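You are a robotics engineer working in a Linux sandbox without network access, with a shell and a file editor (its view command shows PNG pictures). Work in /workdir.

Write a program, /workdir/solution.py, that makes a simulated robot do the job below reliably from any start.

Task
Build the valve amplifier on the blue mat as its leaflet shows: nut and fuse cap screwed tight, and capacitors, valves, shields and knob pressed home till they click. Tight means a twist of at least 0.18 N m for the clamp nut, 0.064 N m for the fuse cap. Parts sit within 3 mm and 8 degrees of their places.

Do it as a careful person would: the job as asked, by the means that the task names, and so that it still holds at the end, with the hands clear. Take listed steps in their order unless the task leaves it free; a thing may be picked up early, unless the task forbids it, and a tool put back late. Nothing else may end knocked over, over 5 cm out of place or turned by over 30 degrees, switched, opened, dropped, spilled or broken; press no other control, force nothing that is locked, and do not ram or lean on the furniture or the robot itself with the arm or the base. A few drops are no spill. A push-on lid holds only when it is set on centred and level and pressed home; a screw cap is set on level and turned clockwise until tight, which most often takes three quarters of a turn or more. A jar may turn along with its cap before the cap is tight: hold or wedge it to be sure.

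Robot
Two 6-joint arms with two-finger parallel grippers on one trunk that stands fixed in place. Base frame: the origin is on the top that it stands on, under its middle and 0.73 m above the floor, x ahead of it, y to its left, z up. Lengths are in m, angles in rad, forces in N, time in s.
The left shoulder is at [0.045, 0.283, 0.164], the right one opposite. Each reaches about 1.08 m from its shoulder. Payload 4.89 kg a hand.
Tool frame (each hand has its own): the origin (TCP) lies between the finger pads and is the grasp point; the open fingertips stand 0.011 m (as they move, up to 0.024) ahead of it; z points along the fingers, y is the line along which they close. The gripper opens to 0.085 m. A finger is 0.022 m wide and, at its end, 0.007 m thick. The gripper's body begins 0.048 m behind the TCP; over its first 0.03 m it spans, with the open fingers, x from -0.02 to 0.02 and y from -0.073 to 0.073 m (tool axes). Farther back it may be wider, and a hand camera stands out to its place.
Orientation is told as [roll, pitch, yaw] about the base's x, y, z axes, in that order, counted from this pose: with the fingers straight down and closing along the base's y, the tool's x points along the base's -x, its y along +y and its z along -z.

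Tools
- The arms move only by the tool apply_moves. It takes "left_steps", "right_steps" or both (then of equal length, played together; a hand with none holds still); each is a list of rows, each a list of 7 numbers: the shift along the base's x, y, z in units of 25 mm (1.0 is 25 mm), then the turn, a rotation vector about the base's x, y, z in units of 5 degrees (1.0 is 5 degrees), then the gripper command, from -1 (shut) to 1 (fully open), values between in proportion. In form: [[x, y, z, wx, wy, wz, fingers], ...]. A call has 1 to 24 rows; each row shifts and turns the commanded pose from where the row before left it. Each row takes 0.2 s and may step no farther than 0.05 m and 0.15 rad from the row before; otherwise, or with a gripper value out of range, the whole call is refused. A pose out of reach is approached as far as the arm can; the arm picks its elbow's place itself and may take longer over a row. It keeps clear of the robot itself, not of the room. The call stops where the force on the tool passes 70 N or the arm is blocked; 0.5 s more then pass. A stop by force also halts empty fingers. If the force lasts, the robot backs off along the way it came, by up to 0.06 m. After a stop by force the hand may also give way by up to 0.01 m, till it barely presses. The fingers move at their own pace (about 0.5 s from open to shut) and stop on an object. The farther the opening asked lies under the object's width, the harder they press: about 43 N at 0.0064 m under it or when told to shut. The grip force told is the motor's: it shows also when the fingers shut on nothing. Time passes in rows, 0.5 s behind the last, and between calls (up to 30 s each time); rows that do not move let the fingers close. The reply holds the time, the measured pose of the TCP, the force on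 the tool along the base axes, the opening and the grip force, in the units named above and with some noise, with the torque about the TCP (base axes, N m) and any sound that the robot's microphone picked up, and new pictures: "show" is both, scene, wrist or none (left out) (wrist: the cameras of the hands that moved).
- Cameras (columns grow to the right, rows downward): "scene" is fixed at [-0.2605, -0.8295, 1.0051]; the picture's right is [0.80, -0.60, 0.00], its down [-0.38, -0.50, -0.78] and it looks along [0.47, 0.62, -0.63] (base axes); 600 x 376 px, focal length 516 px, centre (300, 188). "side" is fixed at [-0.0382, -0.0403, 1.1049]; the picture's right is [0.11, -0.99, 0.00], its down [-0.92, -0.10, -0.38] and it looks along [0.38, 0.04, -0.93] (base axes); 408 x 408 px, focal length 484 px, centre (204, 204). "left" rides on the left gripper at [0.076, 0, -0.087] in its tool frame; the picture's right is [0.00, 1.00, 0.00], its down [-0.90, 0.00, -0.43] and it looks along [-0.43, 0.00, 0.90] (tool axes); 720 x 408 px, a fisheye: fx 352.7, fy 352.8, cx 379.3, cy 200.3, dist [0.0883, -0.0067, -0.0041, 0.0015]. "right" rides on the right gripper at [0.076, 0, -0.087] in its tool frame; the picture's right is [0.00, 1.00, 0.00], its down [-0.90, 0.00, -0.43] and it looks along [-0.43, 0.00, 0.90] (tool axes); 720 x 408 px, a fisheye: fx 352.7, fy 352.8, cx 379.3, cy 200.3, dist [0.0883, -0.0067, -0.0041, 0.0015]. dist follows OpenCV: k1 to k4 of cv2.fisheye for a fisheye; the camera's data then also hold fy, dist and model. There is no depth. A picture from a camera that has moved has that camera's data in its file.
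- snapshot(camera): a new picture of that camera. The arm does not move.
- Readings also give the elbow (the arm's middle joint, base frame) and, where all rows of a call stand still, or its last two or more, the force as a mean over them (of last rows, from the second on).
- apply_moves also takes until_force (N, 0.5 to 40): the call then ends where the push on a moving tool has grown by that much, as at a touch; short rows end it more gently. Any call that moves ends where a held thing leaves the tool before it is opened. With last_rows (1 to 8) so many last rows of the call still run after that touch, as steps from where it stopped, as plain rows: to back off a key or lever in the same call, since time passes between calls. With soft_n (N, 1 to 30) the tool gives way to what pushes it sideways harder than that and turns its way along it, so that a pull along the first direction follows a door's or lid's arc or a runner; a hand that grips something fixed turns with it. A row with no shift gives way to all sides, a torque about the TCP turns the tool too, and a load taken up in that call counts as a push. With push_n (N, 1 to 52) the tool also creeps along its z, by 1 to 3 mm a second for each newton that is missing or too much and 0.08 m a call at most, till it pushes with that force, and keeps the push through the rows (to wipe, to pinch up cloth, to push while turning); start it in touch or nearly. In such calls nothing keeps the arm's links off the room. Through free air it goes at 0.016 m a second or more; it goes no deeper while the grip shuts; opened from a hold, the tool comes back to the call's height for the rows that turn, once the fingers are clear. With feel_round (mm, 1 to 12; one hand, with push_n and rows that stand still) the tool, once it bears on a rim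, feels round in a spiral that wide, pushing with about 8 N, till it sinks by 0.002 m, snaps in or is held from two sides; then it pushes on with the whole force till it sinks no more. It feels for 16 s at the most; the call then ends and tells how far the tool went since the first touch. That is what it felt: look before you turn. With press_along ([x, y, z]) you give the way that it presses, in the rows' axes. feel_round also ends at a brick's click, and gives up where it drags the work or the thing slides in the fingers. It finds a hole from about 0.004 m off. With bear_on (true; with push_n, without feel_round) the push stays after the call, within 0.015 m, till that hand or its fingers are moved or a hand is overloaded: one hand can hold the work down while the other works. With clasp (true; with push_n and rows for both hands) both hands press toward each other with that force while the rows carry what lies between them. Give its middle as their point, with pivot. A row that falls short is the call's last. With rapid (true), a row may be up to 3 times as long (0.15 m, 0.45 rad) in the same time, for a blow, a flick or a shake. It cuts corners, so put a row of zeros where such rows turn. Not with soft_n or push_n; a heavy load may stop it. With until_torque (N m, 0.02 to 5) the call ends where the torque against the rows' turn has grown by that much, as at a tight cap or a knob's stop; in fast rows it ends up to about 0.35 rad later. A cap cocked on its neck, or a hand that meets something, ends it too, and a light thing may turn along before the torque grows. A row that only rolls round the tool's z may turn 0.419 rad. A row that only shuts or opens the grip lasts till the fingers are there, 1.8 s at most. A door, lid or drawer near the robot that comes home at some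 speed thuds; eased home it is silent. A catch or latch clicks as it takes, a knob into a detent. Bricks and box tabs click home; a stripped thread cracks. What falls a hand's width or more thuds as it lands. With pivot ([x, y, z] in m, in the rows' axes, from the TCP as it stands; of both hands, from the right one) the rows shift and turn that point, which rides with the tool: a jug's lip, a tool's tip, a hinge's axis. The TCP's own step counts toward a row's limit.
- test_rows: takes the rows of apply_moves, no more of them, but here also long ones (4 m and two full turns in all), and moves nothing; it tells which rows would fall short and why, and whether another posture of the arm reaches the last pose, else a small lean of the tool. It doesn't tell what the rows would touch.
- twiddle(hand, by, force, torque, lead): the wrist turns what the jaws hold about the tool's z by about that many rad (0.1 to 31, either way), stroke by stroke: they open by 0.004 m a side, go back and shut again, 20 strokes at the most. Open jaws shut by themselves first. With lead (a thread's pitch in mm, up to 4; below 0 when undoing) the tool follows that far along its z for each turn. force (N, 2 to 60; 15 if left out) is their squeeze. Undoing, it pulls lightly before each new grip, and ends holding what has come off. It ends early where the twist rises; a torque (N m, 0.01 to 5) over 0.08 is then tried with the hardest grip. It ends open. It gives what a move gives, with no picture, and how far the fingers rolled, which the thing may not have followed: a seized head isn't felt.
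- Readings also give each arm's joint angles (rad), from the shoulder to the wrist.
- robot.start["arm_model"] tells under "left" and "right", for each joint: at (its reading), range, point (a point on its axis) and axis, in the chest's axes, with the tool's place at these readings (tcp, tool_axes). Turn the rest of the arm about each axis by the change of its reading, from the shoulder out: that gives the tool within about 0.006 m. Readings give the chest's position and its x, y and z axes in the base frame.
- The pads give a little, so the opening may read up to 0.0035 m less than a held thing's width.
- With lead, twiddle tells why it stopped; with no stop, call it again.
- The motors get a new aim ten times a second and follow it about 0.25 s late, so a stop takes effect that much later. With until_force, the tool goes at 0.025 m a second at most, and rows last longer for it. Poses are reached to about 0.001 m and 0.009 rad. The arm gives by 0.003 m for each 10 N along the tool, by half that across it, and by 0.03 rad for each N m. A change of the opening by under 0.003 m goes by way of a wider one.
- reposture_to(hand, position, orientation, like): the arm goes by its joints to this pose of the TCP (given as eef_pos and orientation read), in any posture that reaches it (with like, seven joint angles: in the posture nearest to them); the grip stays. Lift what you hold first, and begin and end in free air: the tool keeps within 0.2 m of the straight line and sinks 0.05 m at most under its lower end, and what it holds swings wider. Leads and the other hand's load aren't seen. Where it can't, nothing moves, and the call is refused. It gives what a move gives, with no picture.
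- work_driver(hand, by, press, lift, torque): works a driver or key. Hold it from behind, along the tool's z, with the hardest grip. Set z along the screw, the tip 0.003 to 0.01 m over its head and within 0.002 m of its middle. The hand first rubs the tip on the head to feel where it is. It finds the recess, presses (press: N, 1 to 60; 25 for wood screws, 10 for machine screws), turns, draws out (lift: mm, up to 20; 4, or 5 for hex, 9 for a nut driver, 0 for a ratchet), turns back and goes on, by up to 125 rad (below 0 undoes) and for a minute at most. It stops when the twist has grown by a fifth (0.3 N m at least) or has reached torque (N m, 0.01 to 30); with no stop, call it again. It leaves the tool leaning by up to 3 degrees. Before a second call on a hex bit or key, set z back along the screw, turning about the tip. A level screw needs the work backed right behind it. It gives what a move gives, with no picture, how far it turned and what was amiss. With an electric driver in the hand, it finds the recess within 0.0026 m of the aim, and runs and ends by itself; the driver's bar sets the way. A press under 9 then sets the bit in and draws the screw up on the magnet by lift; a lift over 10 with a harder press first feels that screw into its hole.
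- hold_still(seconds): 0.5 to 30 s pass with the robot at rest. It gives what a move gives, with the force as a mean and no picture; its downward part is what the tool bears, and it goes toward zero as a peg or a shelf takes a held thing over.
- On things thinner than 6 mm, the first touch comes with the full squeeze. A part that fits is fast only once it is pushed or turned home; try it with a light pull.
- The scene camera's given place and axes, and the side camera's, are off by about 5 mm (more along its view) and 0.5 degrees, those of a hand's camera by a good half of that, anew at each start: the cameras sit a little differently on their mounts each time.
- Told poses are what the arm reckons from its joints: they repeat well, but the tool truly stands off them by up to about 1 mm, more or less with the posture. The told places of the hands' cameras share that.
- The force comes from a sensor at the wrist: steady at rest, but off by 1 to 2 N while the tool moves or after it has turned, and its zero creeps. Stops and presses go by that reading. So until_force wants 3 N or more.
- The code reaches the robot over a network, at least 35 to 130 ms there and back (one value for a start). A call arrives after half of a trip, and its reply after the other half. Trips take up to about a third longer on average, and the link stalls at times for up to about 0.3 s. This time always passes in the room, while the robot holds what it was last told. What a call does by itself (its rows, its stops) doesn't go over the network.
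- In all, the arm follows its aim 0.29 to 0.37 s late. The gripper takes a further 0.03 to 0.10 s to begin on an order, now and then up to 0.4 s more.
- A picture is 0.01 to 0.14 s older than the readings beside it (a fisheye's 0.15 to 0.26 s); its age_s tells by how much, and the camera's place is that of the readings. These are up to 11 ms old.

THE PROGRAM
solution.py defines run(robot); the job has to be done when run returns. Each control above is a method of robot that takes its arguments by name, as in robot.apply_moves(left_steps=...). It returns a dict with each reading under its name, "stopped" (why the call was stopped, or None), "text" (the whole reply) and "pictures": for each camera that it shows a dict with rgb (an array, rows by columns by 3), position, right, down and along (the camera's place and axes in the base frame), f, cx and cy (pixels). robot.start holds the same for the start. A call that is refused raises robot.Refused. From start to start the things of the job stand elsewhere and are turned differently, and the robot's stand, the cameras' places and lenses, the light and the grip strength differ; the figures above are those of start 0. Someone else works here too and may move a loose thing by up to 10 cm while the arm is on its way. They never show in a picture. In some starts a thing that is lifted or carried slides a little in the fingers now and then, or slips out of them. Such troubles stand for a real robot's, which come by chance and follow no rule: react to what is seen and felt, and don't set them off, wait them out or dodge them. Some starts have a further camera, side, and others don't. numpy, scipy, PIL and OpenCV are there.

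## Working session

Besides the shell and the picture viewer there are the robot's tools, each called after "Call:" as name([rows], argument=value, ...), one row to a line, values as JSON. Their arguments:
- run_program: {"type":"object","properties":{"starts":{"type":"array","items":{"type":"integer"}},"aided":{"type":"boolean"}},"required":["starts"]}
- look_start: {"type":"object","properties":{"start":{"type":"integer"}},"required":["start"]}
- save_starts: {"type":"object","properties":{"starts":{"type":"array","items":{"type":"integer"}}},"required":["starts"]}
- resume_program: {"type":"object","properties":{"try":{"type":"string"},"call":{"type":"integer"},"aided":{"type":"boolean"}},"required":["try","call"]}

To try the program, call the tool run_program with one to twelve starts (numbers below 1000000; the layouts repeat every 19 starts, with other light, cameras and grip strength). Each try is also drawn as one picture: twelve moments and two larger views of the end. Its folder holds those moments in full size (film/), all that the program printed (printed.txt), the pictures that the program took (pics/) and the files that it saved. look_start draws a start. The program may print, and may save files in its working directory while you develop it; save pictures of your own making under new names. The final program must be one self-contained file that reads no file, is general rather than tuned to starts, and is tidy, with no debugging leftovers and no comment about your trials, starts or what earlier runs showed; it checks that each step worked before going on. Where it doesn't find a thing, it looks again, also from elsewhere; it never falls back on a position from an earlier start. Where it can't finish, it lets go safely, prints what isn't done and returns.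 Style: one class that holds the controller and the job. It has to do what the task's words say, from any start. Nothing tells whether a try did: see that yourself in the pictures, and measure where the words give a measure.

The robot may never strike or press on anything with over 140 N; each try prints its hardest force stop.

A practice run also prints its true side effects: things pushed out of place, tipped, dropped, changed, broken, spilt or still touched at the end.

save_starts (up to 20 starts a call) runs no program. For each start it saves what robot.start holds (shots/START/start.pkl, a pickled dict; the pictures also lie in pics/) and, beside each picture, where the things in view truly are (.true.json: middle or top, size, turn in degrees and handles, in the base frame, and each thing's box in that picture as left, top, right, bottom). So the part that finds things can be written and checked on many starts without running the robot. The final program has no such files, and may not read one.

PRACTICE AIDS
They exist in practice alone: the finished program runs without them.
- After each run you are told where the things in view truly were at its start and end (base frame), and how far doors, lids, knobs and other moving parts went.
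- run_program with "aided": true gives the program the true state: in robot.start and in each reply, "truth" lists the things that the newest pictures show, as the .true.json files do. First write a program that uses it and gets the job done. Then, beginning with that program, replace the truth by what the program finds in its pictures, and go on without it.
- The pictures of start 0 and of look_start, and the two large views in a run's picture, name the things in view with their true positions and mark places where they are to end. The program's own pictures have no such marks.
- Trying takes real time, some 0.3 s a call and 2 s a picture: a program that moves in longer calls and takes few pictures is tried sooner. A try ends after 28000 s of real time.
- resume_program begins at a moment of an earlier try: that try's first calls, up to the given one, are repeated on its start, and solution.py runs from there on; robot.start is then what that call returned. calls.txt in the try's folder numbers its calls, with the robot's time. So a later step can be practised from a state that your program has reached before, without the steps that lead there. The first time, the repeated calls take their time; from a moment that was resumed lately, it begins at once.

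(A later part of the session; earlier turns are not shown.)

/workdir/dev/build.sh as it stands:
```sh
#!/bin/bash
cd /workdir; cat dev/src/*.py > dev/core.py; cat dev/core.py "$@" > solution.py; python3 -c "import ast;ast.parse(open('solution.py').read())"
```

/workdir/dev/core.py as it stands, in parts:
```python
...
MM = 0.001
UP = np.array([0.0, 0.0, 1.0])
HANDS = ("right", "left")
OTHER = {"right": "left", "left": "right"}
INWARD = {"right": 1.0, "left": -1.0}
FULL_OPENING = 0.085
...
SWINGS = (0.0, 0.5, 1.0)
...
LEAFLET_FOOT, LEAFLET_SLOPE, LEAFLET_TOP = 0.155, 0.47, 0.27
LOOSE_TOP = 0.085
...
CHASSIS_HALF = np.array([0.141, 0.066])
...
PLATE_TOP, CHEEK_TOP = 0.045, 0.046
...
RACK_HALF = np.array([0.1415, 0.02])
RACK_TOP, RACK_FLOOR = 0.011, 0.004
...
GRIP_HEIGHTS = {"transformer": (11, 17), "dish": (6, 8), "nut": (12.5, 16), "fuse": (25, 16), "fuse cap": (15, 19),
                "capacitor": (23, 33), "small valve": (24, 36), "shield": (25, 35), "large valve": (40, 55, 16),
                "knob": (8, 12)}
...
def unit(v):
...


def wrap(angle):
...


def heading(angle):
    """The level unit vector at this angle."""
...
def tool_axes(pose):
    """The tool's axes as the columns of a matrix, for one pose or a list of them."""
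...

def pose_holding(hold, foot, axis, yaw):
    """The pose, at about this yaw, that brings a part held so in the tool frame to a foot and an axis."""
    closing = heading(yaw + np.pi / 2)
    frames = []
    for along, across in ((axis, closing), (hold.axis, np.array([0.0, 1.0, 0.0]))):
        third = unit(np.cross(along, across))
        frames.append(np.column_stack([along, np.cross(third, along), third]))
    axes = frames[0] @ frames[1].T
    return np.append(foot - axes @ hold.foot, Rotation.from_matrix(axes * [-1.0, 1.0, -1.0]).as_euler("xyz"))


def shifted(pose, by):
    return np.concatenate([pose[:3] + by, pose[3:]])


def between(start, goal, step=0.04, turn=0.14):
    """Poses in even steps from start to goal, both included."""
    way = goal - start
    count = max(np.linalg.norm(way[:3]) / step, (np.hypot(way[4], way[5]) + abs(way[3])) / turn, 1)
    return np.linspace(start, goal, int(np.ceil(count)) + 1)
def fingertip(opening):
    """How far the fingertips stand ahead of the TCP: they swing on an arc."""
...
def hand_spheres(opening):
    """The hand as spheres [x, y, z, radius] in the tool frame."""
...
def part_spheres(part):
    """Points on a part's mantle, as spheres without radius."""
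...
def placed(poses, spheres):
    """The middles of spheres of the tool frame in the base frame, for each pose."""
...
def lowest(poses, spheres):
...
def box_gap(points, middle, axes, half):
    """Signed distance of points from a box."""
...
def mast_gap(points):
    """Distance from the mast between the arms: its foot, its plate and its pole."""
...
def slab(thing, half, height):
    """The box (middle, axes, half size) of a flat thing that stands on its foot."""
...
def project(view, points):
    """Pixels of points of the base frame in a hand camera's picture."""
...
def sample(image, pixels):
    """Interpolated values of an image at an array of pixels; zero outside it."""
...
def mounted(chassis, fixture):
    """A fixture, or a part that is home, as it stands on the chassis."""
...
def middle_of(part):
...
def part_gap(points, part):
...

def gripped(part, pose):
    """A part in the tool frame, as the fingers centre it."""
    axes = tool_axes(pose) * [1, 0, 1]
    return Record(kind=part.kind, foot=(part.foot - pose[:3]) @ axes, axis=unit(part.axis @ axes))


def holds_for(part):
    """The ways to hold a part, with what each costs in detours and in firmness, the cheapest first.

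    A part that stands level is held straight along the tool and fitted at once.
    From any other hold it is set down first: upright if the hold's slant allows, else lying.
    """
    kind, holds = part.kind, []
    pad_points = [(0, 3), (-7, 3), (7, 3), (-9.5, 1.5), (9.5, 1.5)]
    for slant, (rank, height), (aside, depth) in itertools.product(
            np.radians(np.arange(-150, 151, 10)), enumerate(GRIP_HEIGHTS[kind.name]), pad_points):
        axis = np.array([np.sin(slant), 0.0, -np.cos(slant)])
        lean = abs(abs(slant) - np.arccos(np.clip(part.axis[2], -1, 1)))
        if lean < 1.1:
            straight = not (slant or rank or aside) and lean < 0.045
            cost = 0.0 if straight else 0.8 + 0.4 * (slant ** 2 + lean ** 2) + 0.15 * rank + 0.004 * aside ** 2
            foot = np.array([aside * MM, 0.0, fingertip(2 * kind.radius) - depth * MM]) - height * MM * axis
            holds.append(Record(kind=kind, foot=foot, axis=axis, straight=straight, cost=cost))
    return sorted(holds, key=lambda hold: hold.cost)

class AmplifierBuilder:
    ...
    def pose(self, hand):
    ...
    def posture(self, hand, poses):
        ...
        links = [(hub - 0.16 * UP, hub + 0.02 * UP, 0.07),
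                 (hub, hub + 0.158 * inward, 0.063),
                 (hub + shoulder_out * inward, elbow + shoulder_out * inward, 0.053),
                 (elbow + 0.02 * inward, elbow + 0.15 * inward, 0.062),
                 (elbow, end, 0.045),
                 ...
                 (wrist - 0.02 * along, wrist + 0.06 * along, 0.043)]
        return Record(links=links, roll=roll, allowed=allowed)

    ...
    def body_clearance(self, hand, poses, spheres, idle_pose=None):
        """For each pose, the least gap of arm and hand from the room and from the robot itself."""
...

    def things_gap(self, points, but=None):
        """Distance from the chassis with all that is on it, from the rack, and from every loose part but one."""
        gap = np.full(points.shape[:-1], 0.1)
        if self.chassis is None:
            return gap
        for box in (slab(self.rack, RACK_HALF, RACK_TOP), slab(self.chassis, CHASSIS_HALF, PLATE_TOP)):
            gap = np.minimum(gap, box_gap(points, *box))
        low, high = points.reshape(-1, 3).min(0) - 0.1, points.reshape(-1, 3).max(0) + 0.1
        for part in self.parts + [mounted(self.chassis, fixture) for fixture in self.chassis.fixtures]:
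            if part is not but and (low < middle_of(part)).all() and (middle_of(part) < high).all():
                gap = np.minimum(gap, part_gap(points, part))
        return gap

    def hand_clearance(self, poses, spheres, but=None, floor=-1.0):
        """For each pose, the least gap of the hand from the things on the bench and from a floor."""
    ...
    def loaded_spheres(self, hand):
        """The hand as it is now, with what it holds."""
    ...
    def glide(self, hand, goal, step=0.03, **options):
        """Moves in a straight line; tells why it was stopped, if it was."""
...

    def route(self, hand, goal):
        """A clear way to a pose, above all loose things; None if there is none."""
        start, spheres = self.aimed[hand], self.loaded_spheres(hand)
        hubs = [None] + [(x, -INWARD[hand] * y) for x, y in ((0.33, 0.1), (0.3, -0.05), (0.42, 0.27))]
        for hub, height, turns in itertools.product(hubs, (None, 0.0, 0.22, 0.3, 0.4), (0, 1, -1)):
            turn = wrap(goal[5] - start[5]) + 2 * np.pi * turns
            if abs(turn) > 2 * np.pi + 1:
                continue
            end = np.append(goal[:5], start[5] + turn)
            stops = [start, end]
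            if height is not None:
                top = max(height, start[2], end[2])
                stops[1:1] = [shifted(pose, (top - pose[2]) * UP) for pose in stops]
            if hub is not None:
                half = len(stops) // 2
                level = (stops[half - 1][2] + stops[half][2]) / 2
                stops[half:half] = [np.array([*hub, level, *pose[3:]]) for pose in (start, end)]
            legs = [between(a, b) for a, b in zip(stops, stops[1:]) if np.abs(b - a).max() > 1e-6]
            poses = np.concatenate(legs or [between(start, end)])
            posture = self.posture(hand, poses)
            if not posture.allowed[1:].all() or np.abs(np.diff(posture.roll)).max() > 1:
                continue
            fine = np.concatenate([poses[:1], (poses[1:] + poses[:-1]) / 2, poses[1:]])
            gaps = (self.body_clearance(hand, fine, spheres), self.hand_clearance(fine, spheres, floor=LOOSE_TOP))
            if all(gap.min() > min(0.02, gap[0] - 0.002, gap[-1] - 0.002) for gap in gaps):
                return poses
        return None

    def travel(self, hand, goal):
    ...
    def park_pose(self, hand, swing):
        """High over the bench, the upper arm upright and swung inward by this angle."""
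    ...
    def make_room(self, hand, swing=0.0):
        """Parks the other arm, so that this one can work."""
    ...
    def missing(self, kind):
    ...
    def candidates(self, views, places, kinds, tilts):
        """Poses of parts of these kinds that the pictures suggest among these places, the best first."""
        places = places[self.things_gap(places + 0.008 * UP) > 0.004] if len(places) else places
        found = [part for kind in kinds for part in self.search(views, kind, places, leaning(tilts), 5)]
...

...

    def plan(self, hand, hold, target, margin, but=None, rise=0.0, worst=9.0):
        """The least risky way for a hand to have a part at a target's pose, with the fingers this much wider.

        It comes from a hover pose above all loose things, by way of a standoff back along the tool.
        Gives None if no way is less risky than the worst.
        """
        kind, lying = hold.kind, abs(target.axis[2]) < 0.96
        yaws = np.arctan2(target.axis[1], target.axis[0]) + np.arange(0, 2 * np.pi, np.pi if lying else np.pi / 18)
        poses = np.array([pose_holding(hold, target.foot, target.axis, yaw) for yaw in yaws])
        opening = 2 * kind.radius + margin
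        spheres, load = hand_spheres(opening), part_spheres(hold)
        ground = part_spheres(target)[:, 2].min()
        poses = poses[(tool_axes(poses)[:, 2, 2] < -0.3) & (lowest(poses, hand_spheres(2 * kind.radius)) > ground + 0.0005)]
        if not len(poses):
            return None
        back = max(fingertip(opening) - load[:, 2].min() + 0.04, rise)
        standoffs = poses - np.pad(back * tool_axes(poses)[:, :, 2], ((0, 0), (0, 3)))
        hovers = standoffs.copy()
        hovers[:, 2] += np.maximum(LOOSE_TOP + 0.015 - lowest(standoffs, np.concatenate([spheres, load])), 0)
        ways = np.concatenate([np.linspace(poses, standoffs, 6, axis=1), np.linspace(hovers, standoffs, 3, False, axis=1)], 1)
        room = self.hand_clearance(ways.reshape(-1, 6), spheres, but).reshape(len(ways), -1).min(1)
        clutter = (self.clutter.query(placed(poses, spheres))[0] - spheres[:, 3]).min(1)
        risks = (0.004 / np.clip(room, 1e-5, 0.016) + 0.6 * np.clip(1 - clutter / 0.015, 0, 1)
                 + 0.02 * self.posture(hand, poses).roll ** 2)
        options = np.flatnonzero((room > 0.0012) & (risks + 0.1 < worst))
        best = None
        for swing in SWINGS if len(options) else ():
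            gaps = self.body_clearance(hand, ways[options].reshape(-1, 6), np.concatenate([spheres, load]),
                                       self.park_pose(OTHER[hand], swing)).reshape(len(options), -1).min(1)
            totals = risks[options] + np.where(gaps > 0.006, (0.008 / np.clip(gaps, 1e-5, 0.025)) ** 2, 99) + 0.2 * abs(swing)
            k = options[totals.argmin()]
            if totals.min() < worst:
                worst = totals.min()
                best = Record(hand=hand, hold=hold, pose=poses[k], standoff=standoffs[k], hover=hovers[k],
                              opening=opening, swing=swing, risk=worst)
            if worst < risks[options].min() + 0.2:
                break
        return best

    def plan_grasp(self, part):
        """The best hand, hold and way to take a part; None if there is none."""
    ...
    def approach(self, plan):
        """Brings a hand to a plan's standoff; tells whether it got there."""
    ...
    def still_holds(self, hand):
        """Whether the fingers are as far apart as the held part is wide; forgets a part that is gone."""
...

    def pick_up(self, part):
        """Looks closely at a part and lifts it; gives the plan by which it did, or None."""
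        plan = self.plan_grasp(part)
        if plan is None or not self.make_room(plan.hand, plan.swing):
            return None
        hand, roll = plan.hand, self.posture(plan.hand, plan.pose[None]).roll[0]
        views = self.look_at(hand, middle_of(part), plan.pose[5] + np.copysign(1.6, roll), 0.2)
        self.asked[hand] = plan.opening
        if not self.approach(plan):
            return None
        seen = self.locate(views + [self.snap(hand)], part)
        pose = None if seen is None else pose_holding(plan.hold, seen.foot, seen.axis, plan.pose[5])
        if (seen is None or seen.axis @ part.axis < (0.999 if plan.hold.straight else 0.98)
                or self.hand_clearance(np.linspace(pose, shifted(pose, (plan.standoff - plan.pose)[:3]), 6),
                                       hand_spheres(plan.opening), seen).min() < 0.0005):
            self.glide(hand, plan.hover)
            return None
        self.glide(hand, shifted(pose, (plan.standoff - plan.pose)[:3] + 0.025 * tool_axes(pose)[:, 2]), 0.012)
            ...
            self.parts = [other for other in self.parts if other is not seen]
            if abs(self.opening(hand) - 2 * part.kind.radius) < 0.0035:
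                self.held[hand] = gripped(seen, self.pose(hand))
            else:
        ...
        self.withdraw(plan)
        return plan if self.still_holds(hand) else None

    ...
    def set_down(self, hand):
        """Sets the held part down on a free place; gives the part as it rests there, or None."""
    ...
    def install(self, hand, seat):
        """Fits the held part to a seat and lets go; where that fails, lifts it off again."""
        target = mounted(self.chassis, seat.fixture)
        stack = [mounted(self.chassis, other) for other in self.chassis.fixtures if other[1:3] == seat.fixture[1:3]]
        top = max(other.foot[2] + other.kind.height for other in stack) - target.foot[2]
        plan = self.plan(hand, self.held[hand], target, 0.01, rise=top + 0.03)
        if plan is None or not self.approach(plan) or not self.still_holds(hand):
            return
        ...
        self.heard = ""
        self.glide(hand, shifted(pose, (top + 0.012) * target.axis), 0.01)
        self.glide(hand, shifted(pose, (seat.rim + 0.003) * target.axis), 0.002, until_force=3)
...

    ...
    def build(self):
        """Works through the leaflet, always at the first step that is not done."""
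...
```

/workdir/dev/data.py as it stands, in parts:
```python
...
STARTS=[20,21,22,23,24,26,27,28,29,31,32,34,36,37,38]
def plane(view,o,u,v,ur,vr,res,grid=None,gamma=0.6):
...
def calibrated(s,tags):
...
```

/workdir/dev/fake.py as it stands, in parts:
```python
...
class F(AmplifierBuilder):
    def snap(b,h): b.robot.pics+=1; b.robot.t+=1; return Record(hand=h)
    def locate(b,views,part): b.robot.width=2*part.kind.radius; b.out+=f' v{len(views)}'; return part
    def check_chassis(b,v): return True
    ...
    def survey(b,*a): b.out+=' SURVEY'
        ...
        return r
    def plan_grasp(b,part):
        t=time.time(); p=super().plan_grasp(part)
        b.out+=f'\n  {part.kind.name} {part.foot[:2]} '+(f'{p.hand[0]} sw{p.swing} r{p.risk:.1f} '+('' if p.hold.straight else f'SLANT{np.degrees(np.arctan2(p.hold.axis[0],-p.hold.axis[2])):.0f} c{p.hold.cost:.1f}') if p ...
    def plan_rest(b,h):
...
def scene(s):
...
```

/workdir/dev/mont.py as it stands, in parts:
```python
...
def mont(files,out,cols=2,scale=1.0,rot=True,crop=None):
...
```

```bash
cd /workdir/dev; cat > ed.py <<'E'
import re,glob
def rep(old,new,count=1):
    hits=[f for f in glob.glob('/workdir/dev/src/*.py') if old in open(f).read()]
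    n=sum(open(f).read().count(old) for f in hits)
    assert n==count or (count==0 and n),(n,old)
    for f in hits: s=open(f).read(); open(f,'w').write(s.replace(old,new))
def fn(name,new):
    """replace whole def (function or method) by new text ('' deletes)"""
    hit=0
    for f in glob.glob('/workdir/dev/src/*.py'):
        L=open(f).read().split('\n')
        ind_new=len(new.lstrip('\n'))-len(new.lstrip()) if new.strip() else None
        for i,l in enumerate(L):
            m=re.match(r'( *)def '+name+r'\(',l)
            if m and len(m.group(1))<=4 and (ind_new is None or ind_new==len(m.group(1))):
                ind=len(m.group(1)); j=i+1
                while j<len(L) and (not L[j].strip() or len(L[j])-len(L[j].lstrip())>ind): j+=1
                if new.strip():
                    while not L[j-1].strip(): j-=1
                L[i:j]=new.strip('\n').split('\n') if new.strip() else []; open(f,'w').write('\n'.join(L)); hit+=1; break
    assert hit==1,(name,hit)
E
python3 - <<'E'
from ed import *
fn('pose_holding','''
def is_endwise(hold):
    return abs(hold.axis[1]) > 0.7


def width_of(hold):
    """How wide a part is between the fingers."""
    return hold.kind.height if is_endwise(hold) else 2 * hold.kind.radius


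def pose_holding(hold, foot, axis, yaw):
    """The pose that brings a part held so in the tool frame to a foot and an axis, at about each yaw given."""
    frames = []
    if is_endwise(hold):
        pairs = (axis + 0 * heading(yaw), -UP), (hold.axis, UP)
    else:
        pairs = (axis, heading(yaw + np.pi / 2)), (hold.axis, np.eye(3)[1])
    for along, across in pairs:
        third = unit(np.cross(along, across))
        frames.append(np.stack([along + 0 * third, np.cross(third, along), third], -1))
    axes = frames[0] @ frames[1].T
    angles = Rotation.from_matrix(axes * [-1.0, 1.0, -1.0]).as_euler("xyz")
    return np.concatenate([foot - axes @ hold.foot, angles], -1)
''')
fn('shifted','''
def shifted(pose, by):
    return np.concatenate([pose[:3] + by, pose[3:]])


def turned(pose, angle):
    return np.append(pose[:5], pose[5] + angle)
''')
fn('gripped','''
def gripped(part, pose):
    """A part in the tool frame, as the fingers square and centre it."""
    axes = tool_axes(pose)
    axis = part.axis @ axes
    axis = unit(axis * ([0, 1, 0] if abs(axis[1]) > 0.7 else [1, 0, 1]))
    middle = (middle_of(part) - pose[:3]) @ axes * [1, 0, 1]
    return Record(kind=part.kind, foot=middle - part.kind.height / 2 * axis, axis=axis)
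''')
fn('holds_for','''
def side_hold(kind, slant=0.0, rank=0, aside=0.0, depth=3.0):
    """A hold on a part's mantle, at a point of the pads that lies so many mm aside and behind their tips."""
    axis = np.array([np.sin(slant), 0.0, -np.cos(slant)])
    point = np.array([aside * MM, 0.0, fingertip(2 * kind.radius) - depth * MM])
    return Record(kind=kind, foot=point - GRIP_HEIGHTS[kind.name][rank] * MM * axis, axis=axis)


def detour_holds(part):
    """Other ways to hold a part, only to set it down elsewhere, with what each costs; the cheapest first."""
    kind, holds = part.kind, []
    pad_points = [(0, 3), (-7, 3), (7, 3), (-9.5, 1.5), (9.5, 1.5)]
    for slant, rank, (aside, depth) in itertools.product(
            np.radians(np.arange(-150, 151, 10)), range(len(GRIP_HEIGHTS[kind.name])), pad_points):
        lean = abs(abs(slant) - np.arccos(np.clip(part.axis[2], -1, 1)))
        if lean < 1.1:
            cost = 0.4 * (slant ** 2 + lean ** 2) + 0.15 * rank + 0.004 * aside ** 2
            holds.append((cost, side_hold(kind, slant, rank, aside, depth)))
    if abs(part.axis[2]) < 0.2:
        for axis in (np.eye(3)[1], -np.eye(3)[1]):
            middle = (fingertip(kind.height) - kind.radius / 2) * UP
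            holds.append((2.5, Record(kind=kind, foot=middle - kind.height / 2 * axis, axis=axis)))
    return sorted(holds, key=lambda option: option[0])
''')
rep("return Record(links=links, roll=roll, allowed=allowed)","return Record(links=links, azimuth=azimuth, roll=roll, allowed=allowed)")
fn('things_gap','''
    def things_gap(self, points, but=None):
        """Distance from the mast, the rack, the chassis with all that is on it, and every loose part but one."""
        gap = np.minimum(mast_gap(points), 0.1)
        if self.chassis is None:
            return gap
        for box in (slab(self.rack, RACK_HALF, RACK_TOP), slab(self.chassis, CHASSIS_HALF, PLATE_TOP)):
            gap = np.minimum(gap, box_gap(points, *box))
        low, high = points.reshape(-1, 3).min(0, initial=9) - 0.1, points.reshape(-1, 3).max(0, initial=-9) + 0.1
        for part in self.parts + [mounted(self.chassis, fixture) for fixture in self.chassis.fixtures]:
            if part is not but and (low < middle_of(part)).all() and (middle_of(part) < high).all():
                gap = np.minimum(gap, part_gap(points, part))
        return gap
''')
fn('route','''
    def route(self, hand, goal):
        """A clear way to a pose, above all loose things; None if there is none."""
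        start, spheres = self.aimed[hand], self.loaded_spheres(hand)
        ends = self.posture(hand, np.array([start, goal]))
        turn = np.diff(ends.azimuth + ends.roll)[0]
        end = np.append(goal[:5], start[5] + turn + wrap(goal[5] - start[5] - turn))
        hubs = [None] + [(x, -INWARD[hand] * y) for x, y in ((0.33, 0.1), (0.3, -0.05), (0.42, 0.27), (0.4, -0.2))]
        for hub, height in itertools.product(hubs, (None, 0.0, 0.16, 0.22, 0.3, 0.4, max(start[2], end[2]))):
            stops = [start, end]
            if height is not None:
                level = max(height, min(start[2], end[2]))
                stops[1:1] = [shifted(pose, (level - pose[2]) * UP) for pose in stops]
            if hub is not None:
                half = len(stops) // 2
                via = np.append(hub, (stops[half - 1][2:] + stops[half][2:]) / 2)
                stops.insert(half, turned(via, self.posture(hand, via[None]).azimuth[0] - ends.azimuth.mean()))
            legs = [between(a, b)[1:] for a, b in zip(stops, stops[1:]) if np.abs(b - a).max() > 1e-6]
            poses = np.concatenate([[start]] + (legs or [[end]]))
            posture = self.posture(hand, poses)
            if not posture.allowed[1:].all() or np.abs(np.diff(posture.roll)).max() > 1:
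                continue
            fine = np.concatenate([poses[:1], (poses[1:] + poses[:-1]) / 2, poses[1:]])
            gaps = (self.body_clearance(hand, fine, spheres), self.hand_clearance(fine, spheres, floor=LOOSE_TOP))
            if all(gap.min() > min(0.02, gap[0] - 0.002, gap[-1] - 0.002) for gap in gaps):
                return poses
        return None
''')
fn('plan','''
    def plan(self, hand, hold, target, margin, but=None, rise=0.0, worst=9.0):
        """The least risky way for a hand to have a part at a target's pose, with the fingers this much wider.

        It comes from a hover pose above all loose things, by way of a standoff back along the tool.
        Gives None if no way is less risky than the worst.
        """
        step = np.pi if abs(target.axis[2]) < 0.96 else np.pi / 18
        yaws = np.arctan2(target.axis[1], target.axis[0]) + np.arange(0, 2 * np.pi, step)
        poses = pose_holding(hold, target.foot, target.axis, yaws)
        opening = min(width_of(hold) + margin, FULL_OPENING)
        spheres, load = hand_spheres(opening), part_spheres(hold)
        over_ground = lowest(poses, hand_spheres(width_of(hold))) - part_spheres(target)[:, 2].min()
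        poses = poses[(tool_axes(poses)[:, 2, 2] < -0.3) & (over_ground > 0.0005) & self.posture(hand, poses).allowed
                      & (self.hand_clearance(poses, spheres, but) > max(0.0012, 0.004 / worst))]
        if not len(poses):
            return None
        back = max(fingertip(opening) - load[:, 2].min() + 0.04, rise)
        standoffs = poses - np.pad(back * tool_axes(poses)[:, :, 2], ((0, 0), (0, 3)))
        hovers, loaded = standoffs.copy(), np.concatenate([spheres, load])
        hovers[:, 2] += np.maximum(LOOSE_TOP + 0.015 - lowest(standoffs, loaded), 0)
        ways = np.concatenate([np.linspace(poses, standoffs, 6), np.linspace(hovers, standoffs, 3, False)])
        room = self.hand_clearance(ways.reshape(-1, 6), spheres, but).reshape(len(ways), -1).min(0)
        clutter = (self.clutter.query(placed(poses, spheres), distance_upper_bound=0.06)[0] - spheres[:, 3]).min(1)
        risks = (np.where(room > 0.0012, 0.004 / np.clip(room, 0.001, 0.016), 99)
                 + 0.6 * np.clip(1 - clutter / 0.015, 0, 1) + 0.02 * self.posture(hand, poses).roll ** 2)
        best = None
        for k, swing in sorted(itertools.product(range(len(poses)), SWINGS), key=lambda o: risks[o[0]] + 0.2 * o[1]):
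            if risks[k] + 0.2 * swing + 0.11 > worst:
                break
            gap = self.body_clearance(hand, ways[::2, k], loaded, self.park_pose(OTHER[hand], swing)).min()
            risk = risks[k] + 0.2 * swing + (0.008 / np.clip(gap, 0.001, 0.025)) ** 2
            if gap > 0.006 and risk < worst:
                worst = risk
                best = Record(hand=hand, hold=hold, pose=poses[k], standoff=standoffs[k], hover=hovers[k],
                              opening=opening, swing=swing, risk=risk)
        return best

    def stack_top(self, seat):
        """How far the things on a seat's axis reach above the foot of its part."""
        stack = [mounted(self.chassis, other) for other in self.chassis.fixtures if other[1:3] == seat.fixture[1:3]]
        return max(other.foot[2] + other.kind.height for other in stack) - mounted(self.chassis, seat.fixture).foot[2]

    def plan_fitting(self, hand, hold, seat):
        return self.plan(hand, hold, mounted(self.chassis, seat.fixture), 0.01, rise=self.stack_top(seat) + 0.03)
''')
fn('plan_grasp','''
    def plan_grasp(self, part, seat=None):
        """The best hand, hold and way to take a part; None if there is none.

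        The plan is direct if the part can go from that hold straight to the seat.
        """
        straight, options, onward = side_hold(part.kind), [], []
        for hand in HANDS:
            fitting = seat and self.plan_fitting(hand, straight, seat)
            if fitting:
                onward.append(fitting.risk)
                options += [(fitting.risk, straight, hand)] if part.axis[2] > np.cos(0.045) else []
        detour = 0.8 + min(onward, default=0.0)
        options += [(detour + cost, hold, hand) for cost, hold in detour_holds(part) for hand in HANDS]
        best, least = None, 9.0 + detour
        for (cost, hold, hand), (margin, tightness) in itertools.product(options, ((0.014, 0.0), (0.006, 0.5))):
            cost += tightness + 0.1 * (self.parked[hand] is not None)
            plan = self.plan(hand, hold, part, margin, part, worst=least - cost) if cost + 0.35 < least else None
            if plan:
                best, least = plan, plan.risk + cost
                best.direct = hold is straight
        return best
''')
rep("def pick_up(self, part):","def pick_up(self, part, plan):")
rep('''        """Looks closely at a part and lifts it; gives the plan by which it did, or None."""
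        plan = self.plan_grasp(part)
        if plan is None or not self.make_room(plan.hand, plan.swing):
            return None
''','''        """Looks closely at a part and lifts it; tells whether it did."""
        if not self.make_room(plan.hand, plan.swing):
            return False
''')
rep('''        if not self.approach(plan):
            return None
        seen''','''        if not self.approach(plan):
            return False
        seen''')
rep('''            self.glide(hand, plan.hover)
            return None''','''            self.glide(hand, plan.hover)
            return False''')
rep("0.999 if plan.hold.straight","0.999 if plan.direct")
rep("abs(self.opening(hand) - 2 * part.kind.radius)","abs(self.opening(hand) - width_of(plan.hold))")
rep("return plan if self.still_holds(hand) else None","return self.still_holds(hand)")
fn('fetch','''
    def clear_around(self, part):
        """Moves a part's nearest neighbour out of the way; tells whether it did."""
        gaps = [(part_gap(part_spheres(other)[:, :3], part).min(), other) for other in self.parts if other is not part]
        for gap, other in sorted(gaps, key=lambda pair: pair[0]):
            plan = self.plan_grasp(other) if gap < 0.06 and other.kind.name != "fuse" else None
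            if plan:
                return self.pick_up(other, plan) and self.set_down(plan.hand) is not None
        return False

    def fetch(self, part, seat):
        """Takes a part, by way of the bench until it can go to its seat; gives the hand that has it, or None."""
        for _ in range(5):
            plan = self.plan_grasp(part, seat)
            if plan is None and self.clear_around(part):
                continue
            if plan is None or not self.pick_up(part, plan):
                break
            if plan.direct:
                return plan.hand
            part = self.set_down(plan.hand)
            if part is None:
                break
        return None
''')
rep('''        target = mounted(self.chassis, seat.fixture)
        stack = [mounted(self.chassis, other) for other in self.chassis.fixtures if other[1:3] == seat.fixture[1:3]]
        top = max(other.foot[2] + other.kind.height for other in stack) - target.foot[2]
        plan = self.plan(hand, self.held[hand], target, 0.01, rise=top + 0.03)
''','''        plan = self.plan_fitting(hand, self.held[hand], seat)
''')
rep("(top + 0.012)","(self.stack_top(seat) + 0.012)")
fn('work_on','''
    def next_seat(self, kind):
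        return min((seat for seat in self.seats if seat.kind is kind and not seat.done), key=lambda seat: seat.misfits)

    def work_on(self, kind, attempt):
        """One attempt to fit a part of this kind."""
        if self.missing(kind) > 0 or attempt % 3 == 2:
            self.survey(0.6 * ((attempt + 1) % 3 - 1))
        parts = [part for part in self.parts if part.kind is kind]
        hand = self.fetch(parts[attempt % len(parts)], self.next_seat(kind)) if parts else None
        if hand is None:
            return
        for _ in range(3):
            if self.still_holds(hand):
                self.install(hand, self.next_seat(kind))
        if self.still_holds(hand):
            self.set_down(hand)
''')
rep("places = places[self.things_gap(places + 0.008 * UP) > 0.004] if len(places) else places","places = places[self.things_gap(places + 0.008 * UP) > 0.004]")
s=open('fake.py').read()
s=s.replace("def plan_grasp(b,part):","def plan_grasp(b,part,seat=None):").replace("super().plan_grasp(part)","super().plan_grasp(part,seat); b.robot.width=p and width_of(p.hold)").replace("p.hold.straight","p.direct").replace(" c{p.hold.cost:.1f}","{\" END\"*int(is_endwise(p.hold))}").replace("b.robot.width=2*part.kind.radius; ","")
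open('fake.py','w').write(s)
E
./build.sh; OMP_NUM_THREADS=1 timeout 560 python3 fake.py 2>&1 | cut -c1-200 | head -90
```

```text
20 L1 done 14 sim 412s calls 207 pics 42 cpu 6 travel 1
21 L2 done 14 sim 481s calls 237 pics 48 cpu 6 travel 1
  small valve [0.12 0.03] r sw0.0 r0.4 SLANT10 0.4s v2 rest [0.17 0.03] z1 r0.4 0.0s put(sw0.0 r0.4)
  shield [ 0.23 -0.19] r sw0.0 r0.5 SLANT-10 0.4s v2 rest [ 0.29 -0.13] z1 r0.4 0.0s put(sw0.0 r0.4)
22 L3 done 14 sim 459s calls 225 pics 45 cpu 7 travel 1
  shield [ 0.18 -0.38] r sw0.0 r0.5 SLANT-20 1.0s v2 rest [ 0.29 -0.27] z1 r0.4 0.0s put(sw0.0 r0.4)
23 L4 done 4 sim 120s calls 62 pics 12 cpu 45 travel 0
  fuse cap [ 0.33 -0.1 ] NOPLAN 3.0s
  large valve [ 0.35 -0.01] NOPLAN 3.9s
  fuse cap [ 0.33 -0.1 ] NOPLAN 2.5s
  large valve [ 0.35 -0.01] NOPLAN 3.9s SURVEY
  fuse cap [ 0.33 -0.1 ] NOPLAN 2.1s
  large valve [ 0.35 -0.01] NOPLAN 3.6s
  fuse cap [ 0.33 -0.1 ] NOPLAN 2.7s
  large valve [ 0.35 -0.01] NOPLAN 3.5s
  fuse cap [ 0.33 -0.1 ] NOPLAN 2.5s
  large valve [ 0.35 -0.01] NOPLAN 3.6s SURVEY
  fuse cap [ 0.33 -0.1 ] NOPLAN 2.4s
  large valve [ 0.35 -0.01] NOPLAN 3.6s
  fuse cap [ 0.33 -0.1 ] NOPLAN 2.7s
  large valve [ 0.35 -0.01] NOPLAN 3.5s
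24 L5 done 14 sim 501s calls 241 pics 48 cpu 7 travel 1
  capacitor [-0.03  0.08] l sw0.0 r0.4 SLANT-10 0.7s v2 rest [ 0.31 -0.07] z1 r0.4 0.0s put(sw0.0 r0.4)
  shield [0.08 0.  ] r sw0.0 r0.5 SLANT30 1.0s v2 rest [ 0.29 -0.07] z1 r0.4 0.1s put(sw0.0 r0.4)
26 L7 done 14 sim 522s calls 252 pics 51 cpu 8 travel 1
  fuse cap [ 0.04 -0.07] r sw0.0 r0.8 SLANT-20 1.6s v2 rest [0.29 0.21] z1 r0.4 0.0s put(sw0.0 r0.4)
  small valve [ 0.38 -0.52] r sw0.0 r0.5 SLANT-50 0.4s v2 rest [ 0.39 -0.25] z1 r0.4 0.0s put(sw0.0 r0.4)
  large valve [0.1  0.03] r sw0.0 r0.6 SLANT20 1.3s v2 rest [0.29 0.21] z1 r0.4 0.0s put(sw0.0 r0.4)
27 L8 done 14 sim 451s calls 222 pics 45 cpu 5 travel 1
  shield [ 0.14 -0.06] r sw0.0 r0.4 SLANT0 0.1s v2 rest [ 0.33 -0.11] z1 r0.4 0.0s put(sw0.0 r0.4)
```

```bash
cd /workdir/dev; OMP_NUM_THREADS=1 timeout -s INT 40 python3 -c "
from fake import *
b=scene(28)
for p in b.parts: print(p.kind.name,p.foot*1e3,end='; ')
try: b.build()
finally: print(b.out[:1500])" 2>&1 | cut -c1-700 | tail -20; cat > t6.py <<'E'
from fake import *
b=scene(23); ch=b.chassis
print('rack',(b.rack.foot-ch.foot)@ch.axes*1e3,b.rack.axes[:,0]@ch.axes,'chassis',ch.foot,ch.axes[:,0])
for p in b.parts:
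    if abs(p.axis[2])<.5:
        print(p.kind.name,(p.foot-ch.foot)@ch.axes*1e3,p.axis@ch.axes); R=[]
        for c,h in detour_holds(p):
            yaws=np.arctan2(p.axis[1],p.axis[0])+np.array([0,np.pi]); P=pose_holding(h,p.foot,p.axis,yaws)
            for q in P:
                og=lowest(q[None],hand_spheres(width_of(h)))[0]-part_spheres(p)[:,2].min()
                if tool_axes(q)[2,2]<-.3 and og>0: R.append((round(b.hand_clearance(q,hand_spheres(width_of(h)+.006),p)[0]*1e3,1),round(c,2),round(og*1e3,1),h.axis,h.foot*1e3))
        for r in sorted(R,key=lambda r:-r[0])[:4]: print('  ',*r)
E
OMP_NUM_THREADS=1 python3 t6.py
```

```text
    plan = self.plan(hand, hold, part, margin, part, worst=least - cost) if cost + 0.35 < least else None
           ~~~~~~~~~^^^^^^^^^^^^^^^^^^^^^^^^^^^^^^^^^^^^^^^^^^^^^^^^^^^^
  File "/workdir/dev/core.py", line 1235, in plan
    gap = self.body_clearance(hand, ways[::2, k], loaded, self.park_pose(OTHER[hand], swing)).min()
          ~~~~~~~~~~~~~~~~~~~^^^^^^^^^^^^^^^^^^^^^^^^^^^^^^^^^^^^^^^^^^^^^^^^^^^^^^^^^^^^^^^^
  File "/workdir/dev/core.py", line 708, in body_clearance
    gaps += [capsule_gap(points, *link) for link in self.posture(OTHER[hand], idle_pose[None]).links]
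             ~~~~~~~~~~~^^^^^^^^^^^^^^^
  File "/workdir/dev/core.py", line 249, in capsule_gap
    share = np.clip((d * way).sum(-1) / (way * way).sum(-1), 0, 1)
                    ~~~~~~~~~~~~~^^^^
    def _sum(a, axis=None, dtype=None, out=None, keepdims=False,
    
KeyboardInterrupt
fuse [ 381.09 -115.65    6.  ]; shield [ 160.07 -295.02    2.17]; capacitor [ 273.57 -193.78    2.08]; shield [140.43 -19.4    1.7 ]; fuse cap [ 469.56 -302.83    2.01]; capacitor [85.11 -6.99  0.01]; knob [ 429.37 -227.81    1.97]; large valve [ 373.72 -172.15    3.9 ]; dish [282.36 210.33   2.08]; nut [336.98 111.74   2.05]; large valve [362.89 308.94   0.26]; transformer [ 93.63 257.6   -0.56]; small valve [ 162.51 -206.24    2.07]; small valve [ 213.6  -291.96   12.22]; 
  transformer [0.09 0.26] r sw1.0 r0.6  0.3s v2 put(sw0.0 r0.5)
  dish [0.28 0.21] r sw0.0 r0.4  0.2s v2 put(sw0.0 r0.9)
  nut [0.34 0.11] r sw0.0 r0.5  0.2s v2 put(sw0.0 r1.0)
  fuse [ 0.38 -0.12] r sw0.0 r0.4  0.2s v2 put(sw0.0 r0.9)
rack [ -9.18 140.04  -0.11] [-1. -0. -0.] chassis [ 0.24 -0.    0.  ] [ 0. -1. -0.]
fuse cap [98.84 91.76 10.33] [-0.95 -0.32 -0.  ]
   -4.2 1.59 5.4 [-0.98  0.    0.17] [ 5.27  0.   19.93]
   -4.2 1.59 5.4 [0.98 0.   0.17] [-5.27  0.   19.93]
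   -4.5 1.35 8.9 [-1.  0. -0.] [ 5.5   0.   22.53]
   -4.5 1.35 8.9 [ 1.  0. -0.] [-5.5   0.   22.53]
large valve [  2.63 104.45  14.18] [ 0.91 -0.42  0.  ]
   2.4 1.65 12.9 [-1.  0. -0.] [ 6.5  0.  22. ]
   2.4 1.65 12.9 [ 1.  0. -0.] [-6.5  0.  22. ]
   1.0 3.84 12.4 [0.5  0.   0.87] [-17.5    0.     8.15]
   0.9 1.48 11.4 [-1.  0. -0.] [ 9.   0.  20.5]
```

```bash
cd /workdir/dev; cat > t5.py <<'E'
from data import *
ims=[]
for s in (28,20,22,23,34,36):
    d,b,vs=calibrated(s,('survey','park'))
    m=b.mat; print(s,m.foot,np.degrees(np.arctan2(m.axes[1,0],m.axes[0,0])),[ (t['name'],np.round(np.array(t['centre'])-m.foot,3).tolist(),t['size'],t['yaw'],t['tilt']) for t in d['things'] if 'leaf' in t['name'] or 'sheet' in t['name']])
    sl=np.arctan(LEAFLET_SLOPE); o=m.foot+m.axes@[LEAFLET_FOOT+.012,0,0]; v=m.axes@[np.sin(sl),0,np.cos(sl)]
    row=[]
    for view in [v_ for v_ in vs if v_.tag=='park'][:2]:
        ims.append(plane(view,o,-m.axes[:,1],v,(-.4,.75),(-.08,.36),.0016,.1))
mont(ims,'/workdir/pics/a.png',2,rot=False)
print(sorted({t['name'] for t in d['things']}))
E
OMP_NUM_THREADS=1 python3 t5.py | sed 's/np.float64//g'
```

```text
28 [ 0.31 -0.   -0.  ] 0.004995108655850096 []
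20 [ 0.36  0.1  -0.  ] -0.10395097383734757 []
22 [ 0.36 -0.05  0.  ] 0.0028723087733416703 []
23 [ 0.31 -0.   -0.  ] 0.06491898165666149 []
34 [ 0.36 -0.05  0.  ] -0.012267697354611478 []
36 [ 0.36  0.15 -0.  ] -0.0919866510746426 []
['amplifier chassis', 'can capacitor', 'cartridge fuse', 'clamp dish', 'clamp nut', 'fuse cap', 'large valve', 'ring transformer', 'small valve', 'valve shield', 'volume knob']
```

View /workdir/pics/a.png

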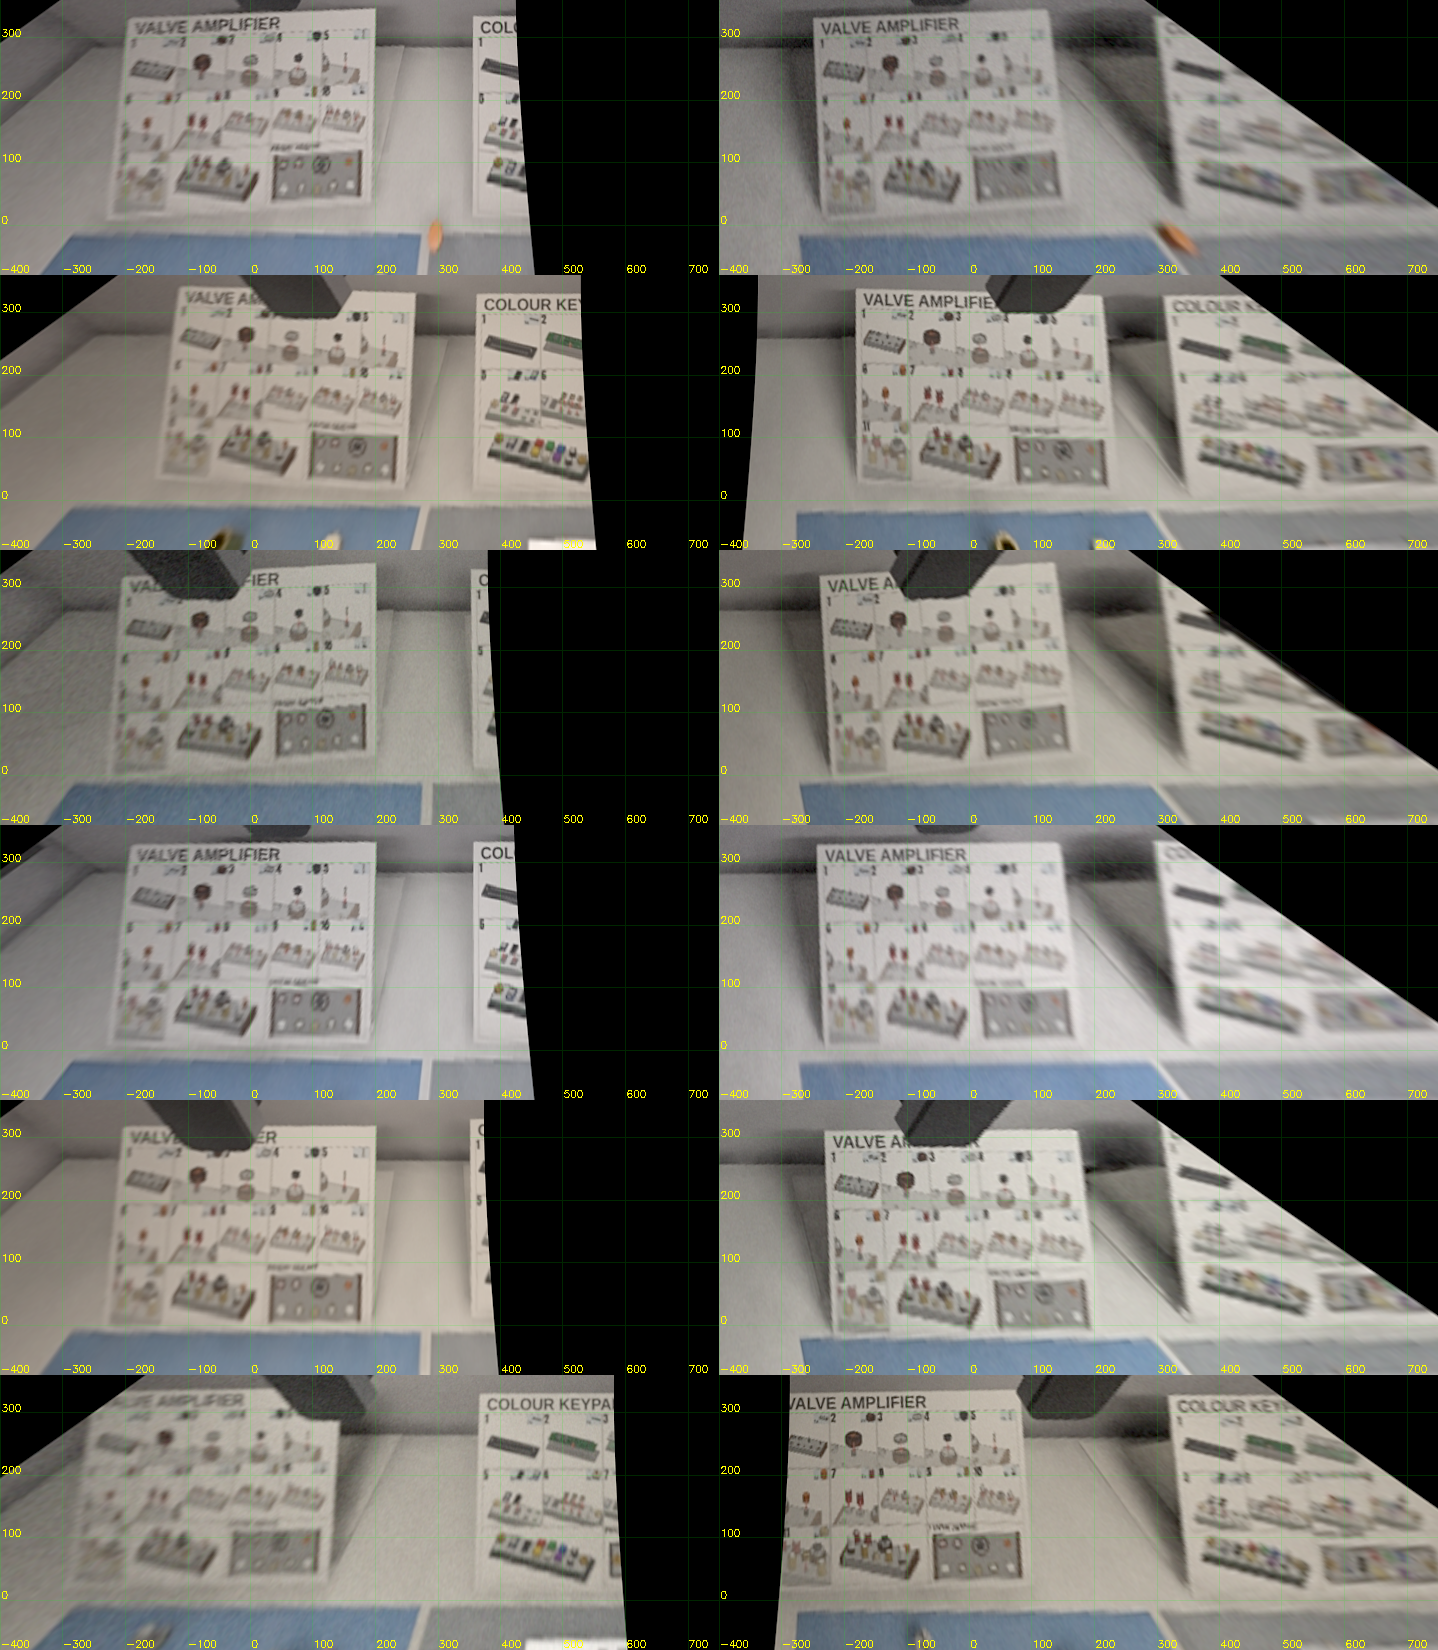

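```bash
cd /workdir/dev; cat > t5.py <<'E'
from data import *
from scipy.optimize import minimize
for s in STARTS:
    d,b,vs=calibrated(s,('park',)); vs=vs[:2]
    m=b.mat
    G=[]
    for v in vs:
        g=cv2.GaussianBlur(v.tint[...,2],None,1.5); G.append(g-cv2.GaussianBlur(g,None,8))
    y,z=np.meshgrid(np.linspace(-.14,.14,60),np.linspace(.02,.2,40))
    def cost(p):
        P=m.foot+np.stack([p[0]+p[1]*y+p[2]*z,y,z],-1)@m.axes.T
        a,c=(sample(g,project(v,P)).ravel() for g,v in zip(G,vs)); return -np.corrcoef(a,c)[0,1]
    p0=min(itertools.product(np.arange(.15,.24,.004),np.arange(-.16,.17,.02),(.4,.47,.54)),key=cost)
    r=minimize(cost,p0,method='Nelder-Mead'); print(s,s%19,'foot %.3f yaw %.3f slope %.3f ncc %.2f nearest %.3f'%(*r.x,-r.fun,r.x[0]-abs(r.x[1])*.22))
E
OMP_NUM_THREADS=1 python3 t5.py | sed 's/np.float64//g'; cd ..; python3 -c "
import json,glob
for s in range(19):
    seen={}
    for f in glob.glob(f'shots/{s}/pics/*.true.json'):
        j=json.load(open(f)); j=j if isinstance(j,list) else j.get('things',j)
        for t in j: seen[t['name']]=t
    if s==0: print(sorted(seen))
"
```

```text
20 1 foot 0.178 yaw 0.022 slope 0.579 ncc 0.82 nearest 0.173
21 2 foot 0.163 yaw 0.037 slope 0.582 ncc 0.90 nearest 0.155
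22 3 foot 0.171 yaw -0.045 slope 0.574 ncc 0.94 nearest 0.161
23 4 foot 0.169 yaw -0.000 slope 0.576 ncc 0.93 nearest 0.169
24 5 foot 0.166 yaw 0.037 slope 0.583 ncc 0.84 nearest 0.157
26 7 foot 0.169 yaw -0.000 slope 0.576 ncc 0.91 nearest 0.169
27 8 foot 0.167 yaw -0.000 slope 0.583 ncc 0.84 nearest 0.167
28 9 foot 0.176 yaw -0.031 slope 0.576 ncc 0.94 nearest 0.170
29 10 foot 0.166 yaw -0.050 slope 0.586 ncc 0.75 nearest 0.155
31 12 foot 0.170 yaw -0.027 slope 0.574 ncc 0.93 nearest 0.164
32 13 foot 0.179 yaw -0.000 slope 0.575 ncc 0.81 nearest 0.179
34 15 foot 0.155 yaw -0.000 slope 0.589 ncc 0.68 nearest 0.155
36 17 foot 0.177 yaw -0.000 slope 0.581 ncc 0.69 nearest 0.177
37 18 foot 0.176 yaw 0.013 slope 0.572 ncc 0.76 nearest 0.173
38 0 foot 0.167 yaw -0.000 slope 0.579 ncc 0.88 nearest 0.167
['amplifier chassis', 'can capacitor', 'cartridge fuse', 'clamp dish', 'clamp nut', 'fuse cap', 'keypad leaflet', 'large valve', 'ring transformer', 'small valve', 'valve shield', 'volume knob']
```

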